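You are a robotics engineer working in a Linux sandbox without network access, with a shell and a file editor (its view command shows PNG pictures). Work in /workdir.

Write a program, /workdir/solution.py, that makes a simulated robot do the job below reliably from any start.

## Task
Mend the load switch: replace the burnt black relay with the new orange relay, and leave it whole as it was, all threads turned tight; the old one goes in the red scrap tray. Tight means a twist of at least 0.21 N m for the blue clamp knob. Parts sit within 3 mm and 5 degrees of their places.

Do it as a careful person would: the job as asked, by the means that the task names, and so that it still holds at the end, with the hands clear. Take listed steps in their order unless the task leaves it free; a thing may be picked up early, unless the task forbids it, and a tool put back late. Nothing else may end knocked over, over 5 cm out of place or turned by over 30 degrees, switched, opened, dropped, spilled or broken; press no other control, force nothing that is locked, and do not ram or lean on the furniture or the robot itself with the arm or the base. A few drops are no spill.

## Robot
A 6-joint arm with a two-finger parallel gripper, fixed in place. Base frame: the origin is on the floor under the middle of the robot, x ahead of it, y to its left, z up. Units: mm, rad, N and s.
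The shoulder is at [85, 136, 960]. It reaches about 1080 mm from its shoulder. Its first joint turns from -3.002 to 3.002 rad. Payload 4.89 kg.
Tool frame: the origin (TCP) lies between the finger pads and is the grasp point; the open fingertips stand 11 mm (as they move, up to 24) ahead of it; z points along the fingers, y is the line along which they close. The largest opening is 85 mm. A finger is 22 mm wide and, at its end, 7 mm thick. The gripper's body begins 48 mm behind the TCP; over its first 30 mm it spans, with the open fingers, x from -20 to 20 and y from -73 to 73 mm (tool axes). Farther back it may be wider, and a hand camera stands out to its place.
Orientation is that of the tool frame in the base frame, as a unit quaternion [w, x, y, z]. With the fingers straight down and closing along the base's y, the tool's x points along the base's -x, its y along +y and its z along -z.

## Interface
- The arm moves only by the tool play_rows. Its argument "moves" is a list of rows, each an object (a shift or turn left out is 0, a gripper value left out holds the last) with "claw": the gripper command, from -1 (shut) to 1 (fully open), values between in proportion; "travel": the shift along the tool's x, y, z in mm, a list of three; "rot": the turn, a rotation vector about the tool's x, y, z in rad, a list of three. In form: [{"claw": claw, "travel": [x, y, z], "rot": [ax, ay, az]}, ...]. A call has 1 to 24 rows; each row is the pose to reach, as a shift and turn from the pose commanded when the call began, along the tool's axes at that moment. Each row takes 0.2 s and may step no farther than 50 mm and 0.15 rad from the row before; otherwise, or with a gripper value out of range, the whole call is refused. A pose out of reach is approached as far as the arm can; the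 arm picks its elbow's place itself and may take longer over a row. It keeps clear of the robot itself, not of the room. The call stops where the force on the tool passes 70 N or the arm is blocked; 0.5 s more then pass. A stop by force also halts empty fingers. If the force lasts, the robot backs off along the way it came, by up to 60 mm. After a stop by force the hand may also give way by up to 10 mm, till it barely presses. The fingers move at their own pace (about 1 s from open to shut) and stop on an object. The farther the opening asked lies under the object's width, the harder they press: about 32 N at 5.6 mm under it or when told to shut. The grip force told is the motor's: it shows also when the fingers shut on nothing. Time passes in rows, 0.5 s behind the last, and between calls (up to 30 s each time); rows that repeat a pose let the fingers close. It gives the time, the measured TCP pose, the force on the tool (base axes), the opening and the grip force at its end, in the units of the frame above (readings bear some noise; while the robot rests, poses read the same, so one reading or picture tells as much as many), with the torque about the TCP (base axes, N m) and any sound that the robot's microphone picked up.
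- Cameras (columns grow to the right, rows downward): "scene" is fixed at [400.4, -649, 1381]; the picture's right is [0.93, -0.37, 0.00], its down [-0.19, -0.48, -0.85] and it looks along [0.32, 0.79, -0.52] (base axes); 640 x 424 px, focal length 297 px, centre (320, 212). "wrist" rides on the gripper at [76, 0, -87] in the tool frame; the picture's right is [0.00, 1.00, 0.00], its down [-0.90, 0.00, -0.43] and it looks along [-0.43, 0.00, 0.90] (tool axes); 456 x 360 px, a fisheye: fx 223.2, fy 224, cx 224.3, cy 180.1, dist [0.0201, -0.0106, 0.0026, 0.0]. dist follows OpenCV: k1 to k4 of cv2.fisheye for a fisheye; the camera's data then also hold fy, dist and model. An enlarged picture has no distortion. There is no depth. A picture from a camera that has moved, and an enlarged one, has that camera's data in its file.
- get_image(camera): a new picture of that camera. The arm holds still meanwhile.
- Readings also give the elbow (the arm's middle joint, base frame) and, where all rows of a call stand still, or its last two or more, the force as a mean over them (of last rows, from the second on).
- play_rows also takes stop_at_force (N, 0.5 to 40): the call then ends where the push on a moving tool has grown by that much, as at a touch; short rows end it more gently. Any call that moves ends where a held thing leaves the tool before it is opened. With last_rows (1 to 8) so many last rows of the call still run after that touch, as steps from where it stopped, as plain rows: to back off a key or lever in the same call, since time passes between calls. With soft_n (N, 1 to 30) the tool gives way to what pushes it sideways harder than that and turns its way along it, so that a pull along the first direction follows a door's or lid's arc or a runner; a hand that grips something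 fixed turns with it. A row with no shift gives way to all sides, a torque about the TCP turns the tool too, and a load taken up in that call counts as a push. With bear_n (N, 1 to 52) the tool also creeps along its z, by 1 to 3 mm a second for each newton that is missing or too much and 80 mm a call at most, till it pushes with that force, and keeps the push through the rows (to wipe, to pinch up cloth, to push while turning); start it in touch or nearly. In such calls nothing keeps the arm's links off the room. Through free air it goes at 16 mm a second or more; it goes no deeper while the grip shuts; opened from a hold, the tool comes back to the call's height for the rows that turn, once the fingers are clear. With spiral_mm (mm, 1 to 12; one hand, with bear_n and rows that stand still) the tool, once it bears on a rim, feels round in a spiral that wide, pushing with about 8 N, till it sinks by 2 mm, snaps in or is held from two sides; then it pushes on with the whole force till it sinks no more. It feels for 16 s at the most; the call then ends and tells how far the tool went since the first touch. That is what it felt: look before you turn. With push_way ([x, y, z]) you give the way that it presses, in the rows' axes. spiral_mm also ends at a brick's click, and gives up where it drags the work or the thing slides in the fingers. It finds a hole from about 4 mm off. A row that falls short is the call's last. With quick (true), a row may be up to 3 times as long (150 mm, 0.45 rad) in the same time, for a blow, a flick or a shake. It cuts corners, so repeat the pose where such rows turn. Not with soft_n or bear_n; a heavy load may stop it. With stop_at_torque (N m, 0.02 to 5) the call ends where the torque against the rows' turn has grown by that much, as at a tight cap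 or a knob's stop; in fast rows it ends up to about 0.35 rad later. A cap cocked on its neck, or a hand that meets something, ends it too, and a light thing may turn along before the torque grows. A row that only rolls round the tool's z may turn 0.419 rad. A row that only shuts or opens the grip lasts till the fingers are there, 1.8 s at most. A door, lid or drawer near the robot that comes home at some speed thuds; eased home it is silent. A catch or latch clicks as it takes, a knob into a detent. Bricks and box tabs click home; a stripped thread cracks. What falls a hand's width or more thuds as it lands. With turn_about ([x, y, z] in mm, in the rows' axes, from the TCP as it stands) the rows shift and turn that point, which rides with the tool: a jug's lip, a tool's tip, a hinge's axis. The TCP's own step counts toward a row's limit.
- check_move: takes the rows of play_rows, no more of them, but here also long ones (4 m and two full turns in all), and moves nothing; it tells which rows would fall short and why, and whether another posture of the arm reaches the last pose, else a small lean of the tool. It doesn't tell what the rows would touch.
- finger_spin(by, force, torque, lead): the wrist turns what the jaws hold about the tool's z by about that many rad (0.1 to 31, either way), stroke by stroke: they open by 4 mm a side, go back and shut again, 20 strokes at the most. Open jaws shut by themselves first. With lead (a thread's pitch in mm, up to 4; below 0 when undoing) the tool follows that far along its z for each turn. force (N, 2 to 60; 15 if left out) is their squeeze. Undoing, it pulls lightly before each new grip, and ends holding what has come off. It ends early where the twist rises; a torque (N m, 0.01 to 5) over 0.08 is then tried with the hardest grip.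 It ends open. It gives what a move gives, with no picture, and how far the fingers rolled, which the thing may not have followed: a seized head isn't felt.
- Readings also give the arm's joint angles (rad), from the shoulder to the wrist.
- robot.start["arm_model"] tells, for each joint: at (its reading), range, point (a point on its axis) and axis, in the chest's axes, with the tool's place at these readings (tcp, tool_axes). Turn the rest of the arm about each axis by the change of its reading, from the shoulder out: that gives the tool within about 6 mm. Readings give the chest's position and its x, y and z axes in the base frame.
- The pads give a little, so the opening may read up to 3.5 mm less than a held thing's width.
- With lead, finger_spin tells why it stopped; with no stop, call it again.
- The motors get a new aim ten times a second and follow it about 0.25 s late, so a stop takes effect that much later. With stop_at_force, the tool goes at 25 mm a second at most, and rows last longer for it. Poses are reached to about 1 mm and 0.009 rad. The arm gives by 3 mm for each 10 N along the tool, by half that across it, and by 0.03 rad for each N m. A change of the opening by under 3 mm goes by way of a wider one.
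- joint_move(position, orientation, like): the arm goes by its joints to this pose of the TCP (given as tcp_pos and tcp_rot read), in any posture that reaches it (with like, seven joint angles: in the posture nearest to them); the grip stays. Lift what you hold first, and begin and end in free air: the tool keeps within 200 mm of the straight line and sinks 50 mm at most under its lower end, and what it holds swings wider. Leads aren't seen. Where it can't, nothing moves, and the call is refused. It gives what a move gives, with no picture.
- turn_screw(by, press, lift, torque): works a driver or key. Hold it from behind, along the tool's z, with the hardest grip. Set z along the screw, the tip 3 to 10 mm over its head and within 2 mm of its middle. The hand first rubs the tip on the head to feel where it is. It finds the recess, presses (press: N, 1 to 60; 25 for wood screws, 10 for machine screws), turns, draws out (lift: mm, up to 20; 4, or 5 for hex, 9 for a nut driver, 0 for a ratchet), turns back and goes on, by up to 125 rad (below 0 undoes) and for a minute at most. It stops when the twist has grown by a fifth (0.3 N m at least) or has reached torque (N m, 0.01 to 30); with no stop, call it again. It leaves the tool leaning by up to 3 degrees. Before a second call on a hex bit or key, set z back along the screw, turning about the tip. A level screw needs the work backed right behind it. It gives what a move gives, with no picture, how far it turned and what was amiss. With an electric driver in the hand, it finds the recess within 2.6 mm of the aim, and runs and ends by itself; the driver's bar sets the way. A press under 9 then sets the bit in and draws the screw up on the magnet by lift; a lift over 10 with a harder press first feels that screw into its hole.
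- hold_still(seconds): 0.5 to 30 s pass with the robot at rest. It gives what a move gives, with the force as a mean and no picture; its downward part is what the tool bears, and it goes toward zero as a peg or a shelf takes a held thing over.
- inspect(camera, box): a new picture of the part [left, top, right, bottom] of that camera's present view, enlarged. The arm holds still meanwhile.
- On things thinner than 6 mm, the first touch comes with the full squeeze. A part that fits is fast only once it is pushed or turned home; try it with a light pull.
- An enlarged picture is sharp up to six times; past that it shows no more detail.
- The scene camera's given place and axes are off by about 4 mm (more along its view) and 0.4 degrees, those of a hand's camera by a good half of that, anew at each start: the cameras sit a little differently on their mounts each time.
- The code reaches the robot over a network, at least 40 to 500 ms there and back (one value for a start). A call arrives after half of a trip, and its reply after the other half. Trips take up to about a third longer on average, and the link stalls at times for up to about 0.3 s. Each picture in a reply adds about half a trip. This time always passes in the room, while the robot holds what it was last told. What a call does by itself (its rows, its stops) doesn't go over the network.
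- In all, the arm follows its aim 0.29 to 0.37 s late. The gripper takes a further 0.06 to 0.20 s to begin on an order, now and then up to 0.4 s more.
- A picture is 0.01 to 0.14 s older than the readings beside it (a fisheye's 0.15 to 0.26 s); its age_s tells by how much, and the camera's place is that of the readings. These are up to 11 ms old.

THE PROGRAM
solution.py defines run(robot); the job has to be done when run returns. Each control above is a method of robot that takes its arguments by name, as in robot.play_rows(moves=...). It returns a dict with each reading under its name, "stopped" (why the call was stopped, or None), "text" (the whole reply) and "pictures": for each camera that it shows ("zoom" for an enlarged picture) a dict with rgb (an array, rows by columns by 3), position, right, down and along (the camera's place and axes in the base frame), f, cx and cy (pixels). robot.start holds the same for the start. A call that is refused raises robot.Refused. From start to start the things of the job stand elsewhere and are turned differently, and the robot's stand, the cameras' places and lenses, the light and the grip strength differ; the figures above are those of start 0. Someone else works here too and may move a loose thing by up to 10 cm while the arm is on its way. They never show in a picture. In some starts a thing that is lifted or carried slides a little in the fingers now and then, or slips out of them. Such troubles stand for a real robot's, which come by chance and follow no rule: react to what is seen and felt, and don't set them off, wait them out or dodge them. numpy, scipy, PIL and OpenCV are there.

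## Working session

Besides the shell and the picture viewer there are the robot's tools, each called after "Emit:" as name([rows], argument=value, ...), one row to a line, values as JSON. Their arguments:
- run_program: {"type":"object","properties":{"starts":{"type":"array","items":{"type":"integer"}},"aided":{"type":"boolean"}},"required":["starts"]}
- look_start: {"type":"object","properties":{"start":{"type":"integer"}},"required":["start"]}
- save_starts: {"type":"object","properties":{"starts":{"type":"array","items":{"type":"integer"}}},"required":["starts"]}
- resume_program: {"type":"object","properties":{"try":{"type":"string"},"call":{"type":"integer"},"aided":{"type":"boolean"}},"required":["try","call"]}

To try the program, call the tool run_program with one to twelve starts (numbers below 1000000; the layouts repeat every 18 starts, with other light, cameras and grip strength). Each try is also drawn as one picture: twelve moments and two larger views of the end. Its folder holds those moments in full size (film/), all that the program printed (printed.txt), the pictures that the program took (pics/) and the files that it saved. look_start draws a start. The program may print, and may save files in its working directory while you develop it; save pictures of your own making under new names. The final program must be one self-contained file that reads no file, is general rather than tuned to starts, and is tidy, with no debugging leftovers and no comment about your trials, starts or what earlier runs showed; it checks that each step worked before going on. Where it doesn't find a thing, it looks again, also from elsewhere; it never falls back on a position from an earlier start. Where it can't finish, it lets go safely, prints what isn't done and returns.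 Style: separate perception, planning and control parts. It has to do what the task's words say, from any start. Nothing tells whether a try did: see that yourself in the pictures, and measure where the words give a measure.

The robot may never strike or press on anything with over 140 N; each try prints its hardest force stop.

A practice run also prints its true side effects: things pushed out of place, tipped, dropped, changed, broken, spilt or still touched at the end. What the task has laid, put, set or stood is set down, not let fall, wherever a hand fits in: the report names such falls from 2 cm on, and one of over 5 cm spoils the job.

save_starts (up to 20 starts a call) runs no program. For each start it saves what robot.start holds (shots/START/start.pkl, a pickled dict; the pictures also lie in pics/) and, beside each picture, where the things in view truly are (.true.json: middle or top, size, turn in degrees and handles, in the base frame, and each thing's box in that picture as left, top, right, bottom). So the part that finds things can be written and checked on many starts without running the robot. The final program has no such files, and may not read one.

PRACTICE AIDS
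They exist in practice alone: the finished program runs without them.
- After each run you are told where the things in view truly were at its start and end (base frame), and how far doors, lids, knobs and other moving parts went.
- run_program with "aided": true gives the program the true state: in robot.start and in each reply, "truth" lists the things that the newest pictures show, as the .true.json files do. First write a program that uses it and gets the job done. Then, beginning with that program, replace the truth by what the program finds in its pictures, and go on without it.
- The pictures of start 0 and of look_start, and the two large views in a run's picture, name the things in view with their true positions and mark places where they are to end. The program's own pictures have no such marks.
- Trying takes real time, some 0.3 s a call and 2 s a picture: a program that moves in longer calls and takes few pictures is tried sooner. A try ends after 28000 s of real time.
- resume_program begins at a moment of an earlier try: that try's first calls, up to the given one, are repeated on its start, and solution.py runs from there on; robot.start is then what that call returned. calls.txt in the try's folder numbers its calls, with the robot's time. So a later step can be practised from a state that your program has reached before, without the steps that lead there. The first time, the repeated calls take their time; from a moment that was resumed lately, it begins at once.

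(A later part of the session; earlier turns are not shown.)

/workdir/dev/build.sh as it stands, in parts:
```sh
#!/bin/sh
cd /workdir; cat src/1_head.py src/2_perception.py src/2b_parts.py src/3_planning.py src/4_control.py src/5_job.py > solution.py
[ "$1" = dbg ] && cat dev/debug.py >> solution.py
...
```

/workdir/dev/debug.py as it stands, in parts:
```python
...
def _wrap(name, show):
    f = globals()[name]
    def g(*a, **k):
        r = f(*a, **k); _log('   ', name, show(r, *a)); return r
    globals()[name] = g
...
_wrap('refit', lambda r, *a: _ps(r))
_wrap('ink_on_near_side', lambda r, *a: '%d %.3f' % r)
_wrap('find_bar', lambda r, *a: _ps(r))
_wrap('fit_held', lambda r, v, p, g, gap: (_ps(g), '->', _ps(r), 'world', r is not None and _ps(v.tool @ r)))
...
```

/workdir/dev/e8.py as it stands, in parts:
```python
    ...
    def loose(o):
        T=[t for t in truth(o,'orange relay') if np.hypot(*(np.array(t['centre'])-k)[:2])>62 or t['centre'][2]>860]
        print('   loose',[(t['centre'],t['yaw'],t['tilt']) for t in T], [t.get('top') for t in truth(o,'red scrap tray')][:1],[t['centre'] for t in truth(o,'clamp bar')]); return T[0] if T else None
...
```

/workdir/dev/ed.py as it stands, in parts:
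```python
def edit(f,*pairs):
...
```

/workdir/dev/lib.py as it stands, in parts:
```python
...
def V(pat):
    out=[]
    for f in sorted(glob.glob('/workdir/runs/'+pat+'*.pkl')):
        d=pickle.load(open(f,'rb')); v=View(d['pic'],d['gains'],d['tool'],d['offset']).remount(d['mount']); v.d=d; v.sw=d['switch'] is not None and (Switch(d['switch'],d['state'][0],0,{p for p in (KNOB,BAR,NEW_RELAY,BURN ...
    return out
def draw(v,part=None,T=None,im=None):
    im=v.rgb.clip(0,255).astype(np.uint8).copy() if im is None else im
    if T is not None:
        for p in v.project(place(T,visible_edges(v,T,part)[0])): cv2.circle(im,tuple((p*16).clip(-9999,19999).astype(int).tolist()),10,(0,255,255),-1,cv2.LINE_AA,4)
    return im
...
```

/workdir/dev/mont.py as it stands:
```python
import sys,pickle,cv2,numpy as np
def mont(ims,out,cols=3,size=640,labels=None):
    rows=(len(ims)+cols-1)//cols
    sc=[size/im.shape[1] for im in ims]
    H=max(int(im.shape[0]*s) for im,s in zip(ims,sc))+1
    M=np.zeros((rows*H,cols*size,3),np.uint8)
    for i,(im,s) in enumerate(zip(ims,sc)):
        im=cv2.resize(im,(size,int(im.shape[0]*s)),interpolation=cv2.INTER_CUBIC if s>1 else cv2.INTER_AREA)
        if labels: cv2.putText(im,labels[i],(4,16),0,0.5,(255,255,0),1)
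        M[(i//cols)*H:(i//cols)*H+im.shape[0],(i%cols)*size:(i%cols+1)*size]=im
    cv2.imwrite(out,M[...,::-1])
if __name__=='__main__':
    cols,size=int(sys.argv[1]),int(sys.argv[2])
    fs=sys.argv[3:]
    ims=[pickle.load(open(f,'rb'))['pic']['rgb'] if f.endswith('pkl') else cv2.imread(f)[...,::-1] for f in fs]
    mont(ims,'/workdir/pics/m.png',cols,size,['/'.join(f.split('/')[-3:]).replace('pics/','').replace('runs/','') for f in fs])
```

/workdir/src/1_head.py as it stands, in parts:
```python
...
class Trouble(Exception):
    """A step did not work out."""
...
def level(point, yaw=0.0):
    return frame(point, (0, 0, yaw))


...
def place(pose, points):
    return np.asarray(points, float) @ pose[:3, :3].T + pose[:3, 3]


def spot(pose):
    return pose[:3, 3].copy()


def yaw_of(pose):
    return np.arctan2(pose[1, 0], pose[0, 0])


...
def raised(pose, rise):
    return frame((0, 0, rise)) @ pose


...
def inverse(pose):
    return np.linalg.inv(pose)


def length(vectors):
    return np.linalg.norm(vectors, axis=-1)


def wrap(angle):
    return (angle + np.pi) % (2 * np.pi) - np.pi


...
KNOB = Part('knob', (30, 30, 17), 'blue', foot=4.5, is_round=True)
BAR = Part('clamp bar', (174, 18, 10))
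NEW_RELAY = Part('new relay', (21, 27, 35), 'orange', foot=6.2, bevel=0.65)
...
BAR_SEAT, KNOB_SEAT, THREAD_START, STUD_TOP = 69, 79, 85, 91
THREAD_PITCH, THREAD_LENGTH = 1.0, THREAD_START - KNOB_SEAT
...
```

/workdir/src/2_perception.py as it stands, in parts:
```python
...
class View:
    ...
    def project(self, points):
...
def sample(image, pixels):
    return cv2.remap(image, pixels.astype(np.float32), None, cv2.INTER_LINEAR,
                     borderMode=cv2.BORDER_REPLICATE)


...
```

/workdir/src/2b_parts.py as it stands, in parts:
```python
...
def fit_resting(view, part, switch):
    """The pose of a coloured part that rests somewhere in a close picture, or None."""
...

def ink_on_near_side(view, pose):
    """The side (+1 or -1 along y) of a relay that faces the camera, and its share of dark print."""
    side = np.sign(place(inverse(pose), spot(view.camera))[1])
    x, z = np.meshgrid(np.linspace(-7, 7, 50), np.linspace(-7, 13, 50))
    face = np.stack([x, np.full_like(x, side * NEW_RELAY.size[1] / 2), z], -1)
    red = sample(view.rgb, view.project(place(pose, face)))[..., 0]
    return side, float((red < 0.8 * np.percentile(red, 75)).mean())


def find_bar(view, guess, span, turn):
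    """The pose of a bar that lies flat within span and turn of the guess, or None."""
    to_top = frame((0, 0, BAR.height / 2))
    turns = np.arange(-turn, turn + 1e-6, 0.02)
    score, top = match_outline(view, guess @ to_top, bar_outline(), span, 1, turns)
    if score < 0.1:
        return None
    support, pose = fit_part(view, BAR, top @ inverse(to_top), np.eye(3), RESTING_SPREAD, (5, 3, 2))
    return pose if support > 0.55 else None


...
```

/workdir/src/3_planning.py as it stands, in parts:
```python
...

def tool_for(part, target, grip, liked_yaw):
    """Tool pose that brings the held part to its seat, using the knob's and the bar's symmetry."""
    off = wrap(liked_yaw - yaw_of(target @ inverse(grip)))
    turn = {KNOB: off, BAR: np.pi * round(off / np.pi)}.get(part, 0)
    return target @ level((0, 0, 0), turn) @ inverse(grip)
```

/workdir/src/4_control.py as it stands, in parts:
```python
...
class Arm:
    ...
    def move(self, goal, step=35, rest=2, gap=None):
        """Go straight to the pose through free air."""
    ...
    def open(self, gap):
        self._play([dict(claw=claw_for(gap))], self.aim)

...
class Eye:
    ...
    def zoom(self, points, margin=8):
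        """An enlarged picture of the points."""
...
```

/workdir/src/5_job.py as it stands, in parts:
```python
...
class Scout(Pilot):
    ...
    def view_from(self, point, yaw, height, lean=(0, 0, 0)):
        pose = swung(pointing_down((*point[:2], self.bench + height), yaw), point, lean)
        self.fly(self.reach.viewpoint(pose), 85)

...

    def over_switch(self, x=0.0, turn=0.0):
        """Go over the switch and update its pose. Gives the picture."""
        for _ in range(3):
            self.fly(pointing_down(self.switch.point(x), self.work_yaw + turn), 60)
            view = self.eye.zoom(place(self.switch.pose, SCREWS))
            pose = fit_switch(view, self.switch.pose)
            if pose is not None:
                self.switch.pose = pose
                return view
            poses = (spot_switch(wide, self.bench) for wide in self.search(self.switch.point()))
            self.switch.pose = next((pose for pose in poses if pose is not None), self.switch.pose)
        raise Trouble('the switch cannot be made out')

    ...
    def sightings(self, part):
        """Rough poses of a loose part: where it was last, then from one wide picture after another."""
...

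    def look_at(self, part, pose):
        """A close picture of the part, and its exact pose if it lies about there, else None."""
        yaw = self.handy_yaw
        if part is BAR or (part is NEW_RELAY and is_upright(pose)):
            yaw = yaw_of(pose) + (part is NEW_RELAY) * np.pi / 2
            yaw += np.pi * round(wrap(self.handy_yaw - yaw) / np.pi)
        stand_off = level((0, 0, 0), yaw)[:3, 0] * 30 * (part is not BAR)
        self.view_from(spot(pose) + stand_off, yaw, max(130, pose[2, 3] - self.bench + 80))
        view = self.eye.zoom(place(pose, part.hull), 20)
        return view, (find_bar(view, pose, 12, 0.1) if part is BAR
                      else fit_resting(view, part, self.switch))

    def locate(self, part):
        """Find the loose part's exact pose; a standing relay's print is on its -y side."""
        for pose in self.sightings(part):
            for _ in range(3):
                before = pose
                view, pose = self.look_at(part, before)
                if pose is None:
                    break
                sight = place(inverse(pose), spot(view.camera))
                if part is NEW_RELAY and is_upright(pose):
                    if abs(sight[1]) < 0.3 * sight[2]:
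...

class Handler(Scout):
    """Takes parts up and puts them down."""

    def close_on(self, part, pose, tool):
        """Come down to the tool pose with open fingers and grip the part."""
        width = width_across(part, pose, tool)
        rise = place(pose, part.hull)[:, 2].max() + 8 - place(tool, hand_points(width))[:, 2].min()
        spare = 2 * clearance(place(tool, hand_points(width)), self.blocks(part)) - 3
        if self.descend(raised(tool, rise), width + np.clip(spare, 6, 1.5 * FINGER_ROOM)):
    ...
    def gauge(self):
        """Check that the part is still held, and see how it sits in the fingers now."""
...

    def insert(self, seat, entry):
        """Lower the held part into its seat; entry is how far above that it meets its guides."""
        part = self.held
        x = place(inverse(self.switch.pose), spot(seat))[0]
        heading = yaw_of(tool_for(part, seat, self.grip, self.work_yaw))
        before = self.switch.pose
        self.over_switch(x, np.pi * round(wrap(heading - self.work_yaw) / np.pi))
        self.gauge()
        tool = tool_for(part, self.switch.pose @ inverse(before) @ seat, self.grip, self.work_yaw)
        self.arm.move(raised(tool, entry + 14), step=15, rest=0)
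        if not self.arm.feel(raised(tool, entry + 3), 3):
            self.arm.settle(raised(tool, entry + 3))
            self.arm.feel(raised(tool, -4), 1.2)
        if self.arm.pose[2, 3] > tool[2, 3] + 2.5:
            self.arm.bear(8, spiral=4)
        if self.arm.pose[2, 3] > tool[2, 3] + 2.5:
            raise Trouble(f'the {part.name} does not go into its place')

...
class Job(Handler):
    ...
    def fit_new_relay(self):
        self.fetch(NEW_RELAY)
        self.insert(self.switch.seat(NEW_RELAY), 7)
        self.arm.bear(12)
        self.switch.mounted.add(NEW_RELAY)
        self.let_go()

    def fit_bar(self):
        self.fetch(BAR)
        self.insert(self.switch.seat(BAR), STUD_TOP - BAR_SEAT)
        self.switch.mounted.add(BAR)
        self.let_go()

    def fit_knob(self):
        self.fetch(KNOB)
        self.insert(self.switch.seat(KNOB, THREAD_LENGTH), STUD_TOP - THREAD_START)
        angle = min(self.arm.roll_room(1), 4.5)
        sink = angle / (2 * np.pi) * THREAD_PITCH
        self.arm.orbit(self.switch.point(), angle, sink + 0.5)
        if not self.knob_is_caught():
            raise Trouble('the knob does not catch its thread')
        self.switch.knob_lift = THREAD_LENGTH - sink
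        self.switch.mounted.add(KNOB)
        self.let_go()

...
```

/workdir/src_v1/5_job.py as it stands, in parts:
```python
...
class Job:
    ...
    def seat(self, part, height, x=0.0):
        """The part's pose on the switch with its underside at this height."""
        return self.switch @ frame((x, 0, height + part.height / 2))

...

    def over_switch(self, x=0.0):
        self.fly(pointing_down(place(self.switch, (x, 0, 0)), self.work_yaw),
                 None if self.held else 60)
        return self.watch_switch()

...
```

Emit:
run_program(starts=[2,10,13], aided=true)

```text
start 2: the program ran to its end; ended at 435 s after 217 calls; force stops 0; side effects: none; picture: runs/017_start2/film.png
truly, at the start (base frame, mm): clamp bar middle [668.0, 485.0, 874.0], turned -45.0 degrees; orange relay middle [628.0, 524.0, 852.0], turned -45.0 degrees; orange relay middle [652.0, 501.0, 852.0], turned -45.0 degrees; orange relay middle [458.0, 575.0, 817.0], turned 54.0 degrees; orange relay middle [708.0, 445.0, 852.0], turned -45.0 degrees; blue clamp knob middle [668.0, 485.0, 887.0], turned -45.0 degrees; burnt black relay middle [684.0, 468.0, 852.0], turned -45.0 degrees; red scrap tray top [831.0, 322.0, 804.0], turned -45.0 degrees
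truly, at the end (base frame, mm): clamp bar middle [667.0, 485.0, 874.0], turned -46.0 degrees; orange relay middle [628.0, 524.0, 851.0], turned -45.0 degrees; orange relay middle [652.0, 501.0, 852.0], turned -45.0 degrees; orange relay middle [684.0, 468.0, 852.0], turned -45.0 degrees; orange relay middle [707.0, 445.0, 852.0], turned -45.0 degrees; blue clamp knob middle [668.0, 484.0, 887.0], turned -8.0 degrees; burnt black relay middle [826.0, 325.0, 821.0], turned -45.0 degrees; red scrap tray top [831.0, 322.0, 804.0], turned -45.0 degrees; load switch middle [668.0, 484.0, 845.0], turned -45.0 degrees; spare radio module with the yellow sticker middle [716.0, 625.0, 807.0], turned -48.0 degrees; spare radio module with the orange sticker middle [751.0, 656.0, 807.0], turned -44.0 degrees; black module tray middle [749.0, 658.0, 804.0], turned -45.0 degrees; coin cell tester middle [862.0, 538.0, 811.0], turned -45.0 degrees; blue spares tray middle [512.0, 640.0, 805.0], turned -45.0 degrees; red scrap tray middle [831.0, 322.0, 805.0], turned -45.0 degrees; spare radio module with the blue sticker middle [787.0, 687.0, 807.0], turned -40.0 degrees
truly, parts that move: tester contact arm turns from -40 (shut) to 0 (open) degrees: -40 at the start, -40 to -40 on the way, -40 at the end; START key slides from 0 (shut) to 2 (open) mm: -0 at the start, -0 to -0 on the way, -0 at the end; jig turn catch turns from 0 (shut) to 90 (open) degrees: 90 at the start, 90 to 90 on the way, 90 at the end
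The knob is tight with 0.40 N m.
END t 434.8 calls 189 pics 27

start 10: the program ran to its end; ended at 418 s after 225 calls; force stops 0; side effects: none; picture: runs/017_start10/film.png
truly, at the start (base frame, mm): clamp bar middle [739.0, 555.0, 874.0], turned -45.0 degrees; orange relay middle [699.0, 595.0, 852.0], turned -45.0 degrees; orange relay middle [722.0, 572.0, 852.0], turned -45.0 degrees; orange relay middle [641.0, 776.0, 817.0], turned 34.0 degrees; orange relay middle [778.0, 516.0, 852.0], turned -45.0 degrees; blue clamp knob middle [739.0, 555.0, 887.0], turned -45.0 degrees; burnt black relay middle [755.0, 539.0, 852.0], turned -45.0 degrees; red scrap tray top [901.0, 393.0, 804.0], turned -45.0 degrees
truly, at the end (base frame, mm): clamp bar middle [739.0, 555.0, 874.0], turned -46.0 degrees; orange relay middle [699.0, 596.0, 852.0], turned -46.0 degrees; orange relay middle [722.0, 572.0, 852.0], turned -46.0 degrees; orange relay middle [754.0, 539.0, 852.0], turned 134.0 degrees; orange relay middle [777.0, 515.0, 852.0], turned -46.0 degrees; blue clamp knob middle [738.0, 555.0, 887.0], turned -13.0 degrees; burnt black relay middle [871.0, 396.0, 821.0], turned -45.0 degrees; red scrap tray top [901.0, 393.0, 804.0], turned -45.0 degrees; load switch middle [738.0, 555.0, 845.0], turned -46.0 degrees; spare radio module with the yellow sticker middle [787.0, 695.0, 807.0], turned -48.0 degrees; spare radio module with the orange sticker middle [822.0, 727.0, 807.0], turned -44.0 degrees; black module tray middle [820.0, 729.0, 804.0], turned -45.0 degrees; coin cell tester middle [933.0, 608.0, 811.0], turned -45.0 degrees; blue spares tray middle [583.0, 711.0, 805.0], turned -45.0 degrees; red scrap tray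 middle [901.0, 393.0, 805.0], turned -45.0 degrees; spare radio module with the blue sticker middle [857.0, 758.0, 807.0], turned -40.0 degrees
truly, parts that move: tester contact arm turns from -40 (shut) to 0 (open) degrees: -40 at the start, -40 to -40 on the way, -40 at the end; jig turn catch turns from 0 (shut) to 90 (open) degrees: 90 at the start, 90 to 90 on the way, 90 at the end; jig clamp turns from 0 (shut) to 105 (open) degrees: 105 at the start, 105 to 105 on the way, 105 at the end
The knob is tight with 0.39 N m.
END t 417.9 calls 194 pics 30

start 13: the program ran to its end; ended at 426 s after 211 calls; force stops 0; side effects: none; picture: runs/017_start13/film.png
truly, at the start (base frame, mm): clamp bar middle [562.0, 591.0, 874.0], turned -45.0 degrees; orange relay middle [522.0, 630.0, 852.0], turned -45.0 degrees; orange relay middle [546.0, 607.0, 852.0], turned -45.0 degrees; orange relay middle [490.0, 788.0, 821.0], turned -2.0 degrees; orange relay middle [602.0, 551.0, 852.0], turned -45.0 degrees; blue clamp knob middle [562.0, 591.0, 887.0], turned -45.0 degrees; burnt black relay middle [578.0, 574.0, 852.0], turned -45.0 degrees; red scrap tray top [725.0, 428.0, 804.0], turned -45.0 degrees; load switch middle [562.0, 591.0, 845.0], turned -45.0 degrees; red scrap tray middle [725.0, 428.0, 805.0], turned -45.0 degrees
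truly, at the end (base frame, mm): clamp bar middle [561.0, 590.0, 874.0], turned -45.0 degrees; orange relay middle [522.0, 630.0, 852.0], turned -45.0 degrees; orange relay middle [545.0, 607.0, 852.0], turned -45.0 degrees; orange relay middle [578.0, 574.0, 852.0], turned -45.0 degrees; orange relay middle [601.0, 551.0, 852.0], turned -45.0 degrees; blue clamp knob middle [562.0, 590.0, 887.0], turned -12.0 degrees; burnt black relay middle [725.0, 427.0, 821.0], turned -44.0 degrees; red scrap tray top [725.0, 428.0, 804.0], turned -45.0 degrees; load switch middle [562.0, 590.0, 845.0], turned -45.0 degrees; spare radio module with the yellow sticker middle [610.0, 731.0, 807.0], turned -48.0 degrees; spare radio module with the orange sticker middle [645.0, 762.0, 807.0], turned -44.0 degrees; black module tray middle [643.0, 764.0, 804.0], turned -45.0 degrees; coin cell tester middle [756.0, 644.0, 811.0], turned -45.0 degrees; red scrap tray middle [725.0, 428.0, 805.0], turned -45.0 degrees; spare radio module with the blue sticker middle [681.0, 793.0, 807.0], turned -40.0 degrees; blue spares tray middle [442.0, 795.0, 805.0], turned -54.0 degrees
truly, parts that move: tester contact arm turns from -40 (shut) to 0 (open) degrees: -40 at the start, -40 to -40 on the way, -40 at the end; START key slides from 0 (shut) to 2 (open) mm: -0 at the start, -0 to -0 on the way, -0 at the end; jig turn catch turns from 0 (shut) to 90 (open) degrees: 90 at the start, 90 to 90 on the way, 90 at the end; jig clamp turns from 0 (shut) to 105 (open) degrees: 105 at the start, 105 to 105 on the way, 105 at the end
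The knob is tight with 0.39 N m.
END t 425.6 calls 183 pics 27
```

```bash
cd /workdir; grep -B2 "ink_on" runs/017_*/log.txt | cut -c1-150; cat > dev/t6.py <<'EOF'
exec(open('/workdir/dev/lib.py').read())
from PIL import Image
ims=[]
for v in V('017_*/v*look_at'):
    P=fit_resting(v,NEW_RELAY,v.sw)
    if P is None: continue
    side,ink=ink_on_near_side(v,P)
    x,z=np.meshgrid(np.linspace(-10.5,10.5,210)*-side,np.linspace(17.5,-17.5,350))
    f=sample(v.rgb,v.project(place(P,np.stack([x,np.full_like(x,side*13.5),z],-1)))).clip(0,255).astype(np.uint8)
    ims.append(np.hstack([cv2.resize(draw(v,NEW_RELAY,P),(350,350)),f])); print(v.name,side,ink)
ims+= [ims[0]*0]*(len(ims)%2)
Image.fromarray(np.vstack([np.hstack(ims[i:i+2]) for i in range(0,len(ims),2)])).save('pics/m.png')
EOF
python3 dev/t6.py
```

```text
runs/017_start10/log.txt-v014_look_at [('orange ', [641.0, 776.0, 817.0], 34.0, 0)]
runs/017_start10/log.txt-    fit_resting [640.7 776.2 817.1] y34.2 t0.0
runs/017_start10/log.txt:    ink_on_near_side -1 0.239
--
runs/017_start10/log.txt-v017_look_at [('orange ', [575.0, 582.0, 817.0], 135.0, 0)]
runs/017_start10/log.txt-    fit_resting [575.1 582.7 817. ] y135.1 t0.0
runs/017_start10/log.txt:    ink_on_near_side 1 0.238
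--
runs/017_start13/log.txt-v014_look_at [('orange ', [490.0, 788.0, 821.0], -2.0, 0)]
runs/017_start13/log.txt-    fit_resting [490.  788.5 820.7] y-1.8 t0.0
runs/017_start13/log.txt:    ink_on_near_side -1 0.243
--
runs/017_start2/log.txt-v014_look_at [('orange ', [458.0, 575.0, 817.0], 54.0, 0)]
runs/017_start2/log.txt-    fit_resting [457.5 575.4 817.3] y53.4 t0.0
runs/017_start2/log.txt:    ink_on_near_side -1 0.249
017_start10/v014_look_at -1.0 0.2392
017_start10/v017_look_at 1.0 0.238
017_start13/v014_look_at -1.0 0.2428
017_start2/v014_look_at -1.0 0.2492
```

View /workdir/pics/m.png

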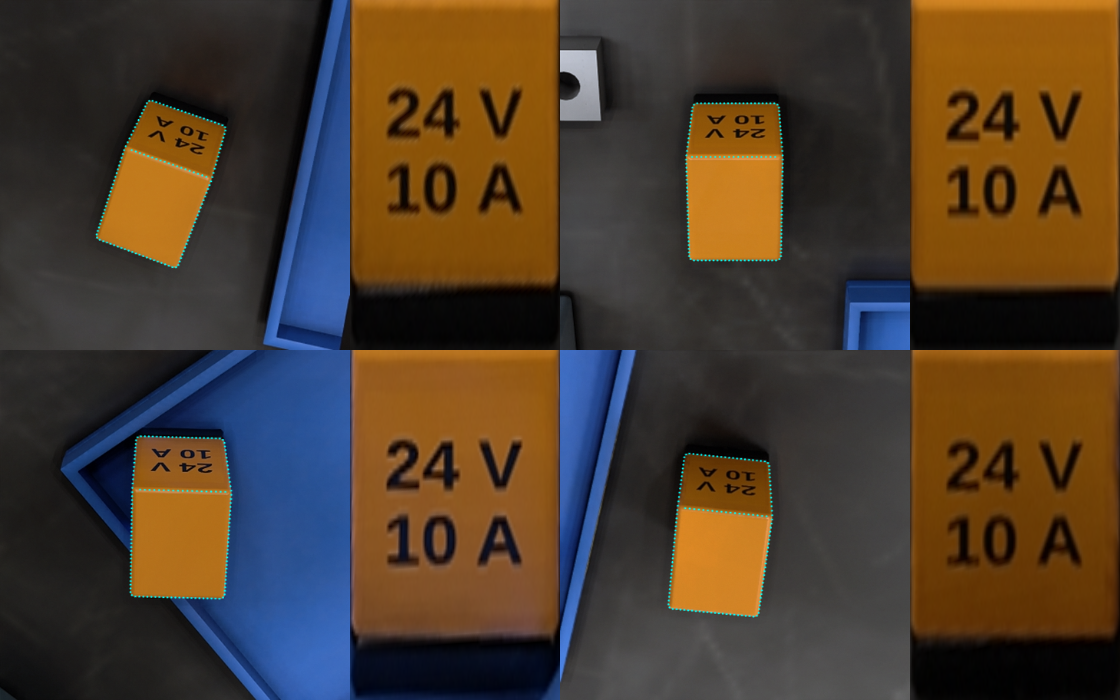

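```bash
cd /workdir; cat > /tmp/e.py <<'EOF'
exec(open('/workdir/dev/ed.py').read())
edit('2b_parts.py',("def ink_on_near_side","def find_bar"),"")
edit('3_planning.py',("def tool_for(",None),'''def tool_for(part, target, grip, liked_yaw):
    """Tool pose that brings the held part to its seat, using the part's symmetry."""
    off = wrap(liked_yaw - yaw_of(target @ inverse(grip)))
    turn = off if part.is_round else np.pi * round(off / np.pi)
    return target @ level((0, 0, 0), turn) @ inverse(grip)


''')
edit('5_job.py',
("    def look_at(","class Handler"),'''    def look_at(self, part, pose):
        """The part's exact pose if it lies about there, else None."""
        yaw = self.handy_yaw
        if part is BAR:
            yaw = yaw_of(pose) + np.pi * round(wrap(yaw - yaw_of(pose)) / np.pi)
        self.view_from(spot(pose), yaw, max(130, pose[2, 3] - self.bench + 80))
        view = self.eye.zoom(place(pose, part.hull), 20)
        return find_bar(view, pose, 12, 0.1) if part is BAR else fit_resting(view, part, self.switch)

    def locate(self, part):
        """Find the loose part and note its exact pose."""
        for rough in self.sightings(part):
            pose = self.look_at(part, rough)
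            if pose is not None and length(spot(pose) - spot(rough)) > 20:
                pose = self.look_at(part, pose)
            if pose is not None:
                self.loose[part] = pose
                return pose
        raise Trouble(f'the {part.name} is nowhere to be seen')


''',
"def over_switch(self, x=0.0, turn=0.0):","def over_switch(self, x=0.0):",
"self.work_yaw + turn), 60)","self.work_yaw), 60)",
("    def insert(self","        self.arm.move(raised(tool, entry + 14)"),'''    def insert(self, entry, lift=0.0):
        """Lower the held part to lift above its seat. It meets its guides entry higher."""
        part = self.held
        self.over_switch(0 if part in (KNOB, BAR) else self.switch.socket)
        self.gauge()
        tool = tool_for(part, self.switch.seat(part, lift), self.grip, self.work_yaw)
''',
"self.insert(self.switch.seat(NEW_RELAY), 7)","self.insert(7)",
"self.insert(self.switch.seat(BAR), STUD_TOP - BAR_SEAT)","self.insert(STUD_TOP - BAR_SEAT)",
"self.insert(self.switch.seat(KNOB, THREAD_LENGTH), STUD_TOP - THREAD_START)","self.insert(STUD_TOP - THREAD_START, THREAD_LENGTH)")
s=open('/workdir/dev/debug.py').read()
s=s.replace("_wrap('ink_on_near_side', lambda r, *a: '%d %.3f' % r)\n","")
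open('/workdir/dev/debug.py','w').write(s)
EOF
python3 /tmp/e.py; dev/build.sh dbg; grep -A1 "^==" runs/017_start2/log.txt | cut -c1-60 | grep -v "^--"; grep -n " 1[89][0-9]\.\| 20[0-9]\." runs/017_start2/calls.txt | tr '\n' ';'; sed -n '/== scrap/,/== fit_bar/p' runs/017_start2/log.txt | cut -c1-130 | sed -n '8,24p'
```

```text
1624 solution.py
== find_switch
     5.0 fly>move n19 [ 664.3  483.3 1002.6] y-141 e [ 1.   
== remove_knob
    23.4 fly>move n15 [  2.6  -1.2 199.8] y-141 e [ 0.9 -2.7
== remove_bar
   137.3 fly>move n5 [118.4 -96.7 125.8] y-45 e [-1.  -0.7  
== scrap_burnt_relay
   168.8 fly>move n6 [ -26.5 -109.5  129.1] y-45 e [-0.8 -0.
== fit_new_relay
   197.1 fly>move n5 [223.1  -1.3 129.1] y-45 e [-0.2  0.6 -
== fit_bar
   234.7 fly>move n4 [ 24.7  -1.1 128.2] y135 e [-1.3 -1.3  
== fit_knob
   271.8 fly>move n2 [ -0.1   0.5 129.3] y-45 e [ 1.1 -0.5 -
== tighten_knob
   317.5 fly>move n1 [  2.3   0.9 129.7] y57 e [-1.1  3.  -0
85:85 181.4 s play_rows;86:86 182.8 s play_rows;87:87 184.9 s play_rows;88:88 185.1 s get_image;89:89 187.1 s play_rows;90:90 188.9 s play_rows;91:91 191.1 s play_rows;92:92 193.8 s play_rows;93:93 195.2 s play_rows;94:94 197.1 s play_rows;95:95 200.7 s play_rows;96:96 200.9 s inspect;97:97 205.1 s play_rows;98:98 207.0 s play_rows;99:99 208.0 s play_rows;100:100 208.2 s inspect;   177.1 close_on>feel n10 [22.  -0.6 70.7] y-45 e [-1.   0.6  0.3] F [ 0.1  0.1 -0.3] M0.01 g 33.7   
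   178.9 close_on>shut n2 [21.9 -0.1 71. ] y-45 e [-1.1  0.1 -0. ] F [ 1.5  1.  -0.2] M-0.01 g 26.5 pop  
   181.4 scrap_burnt_relay>feel n8 [22.4 -1.4 86.2] y-45 e [-0.6  1.4 -0.2] F [-0.1  0.1  0.8] M0.00 g 26.5   
   182.8 fly>move n3 [ 21.8  -1.8 141.7] y-45 e [-1.2  1.8  0.3] F [-0.6  0.1 -0.6] M0.01 g 26.5   
   184.9 fly>move n6 [129.3 -31.3 142.8] y-45 e [-0.7  1.3 -0.8] F [0.9 0.1 0. ] M-0.04 g 26.5   
v013_find_tray []
   187.1 fly>move n5 [222.8  -1.4 140.3] y-45 e [-1.2  1.4  1.7] F [-0.3  0.   0.1] M0.00 g 26.5   
   188.9 descend>move n5 [224.    0.9  83.7] y-45 e [ 0.1 -0.9 -1.7] F [-0.8 -0.9 -1.1] M0.03 g 26.5   
   191.1 descend>feel n7 [223.8  -0.3  50.6] y-45 e [-0.1  0.3 -1.6] F [-0.2 -0.2  0. ] M0.00 g 26.5   
   193.8 set_down>feel n11 [223.3  -0.7  40.8] y-45 e [-0.6  0.7 -7.8] F [ 0.3 -0.2  1. ] M0.01 g 26.5  stopped in row 10: TOUCH 
   195.2 let_go>open n1 [223.3  -0.8  40.8] y-45 e [ 0.   0.1 -0. ] F [-0.3  0.6  0.6] M0.04 g 38.9   
== fit_new_relay
   197.1 fly>move n5 [223.1  -1.3 129.1] y-45 e [-0.2  0.6 -0.6] F [-0.3  0.   0.6] M0.01 g 38.9   
   200.7 fly>move n14 [-180.7  -76.9  130. ] y-30 e [ 1.6  0.8 -0. ] F [-0.1 -0.1 -0.3] M-0.01 g 84.9   
v014_look_at [('orange ', [458.0, 575.0, 817.0], 54.0, 0)]
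    fit_resting [457.5 575.4 817.3] y53.4 t0.0
    ink_on_near_side -1 0.249
```

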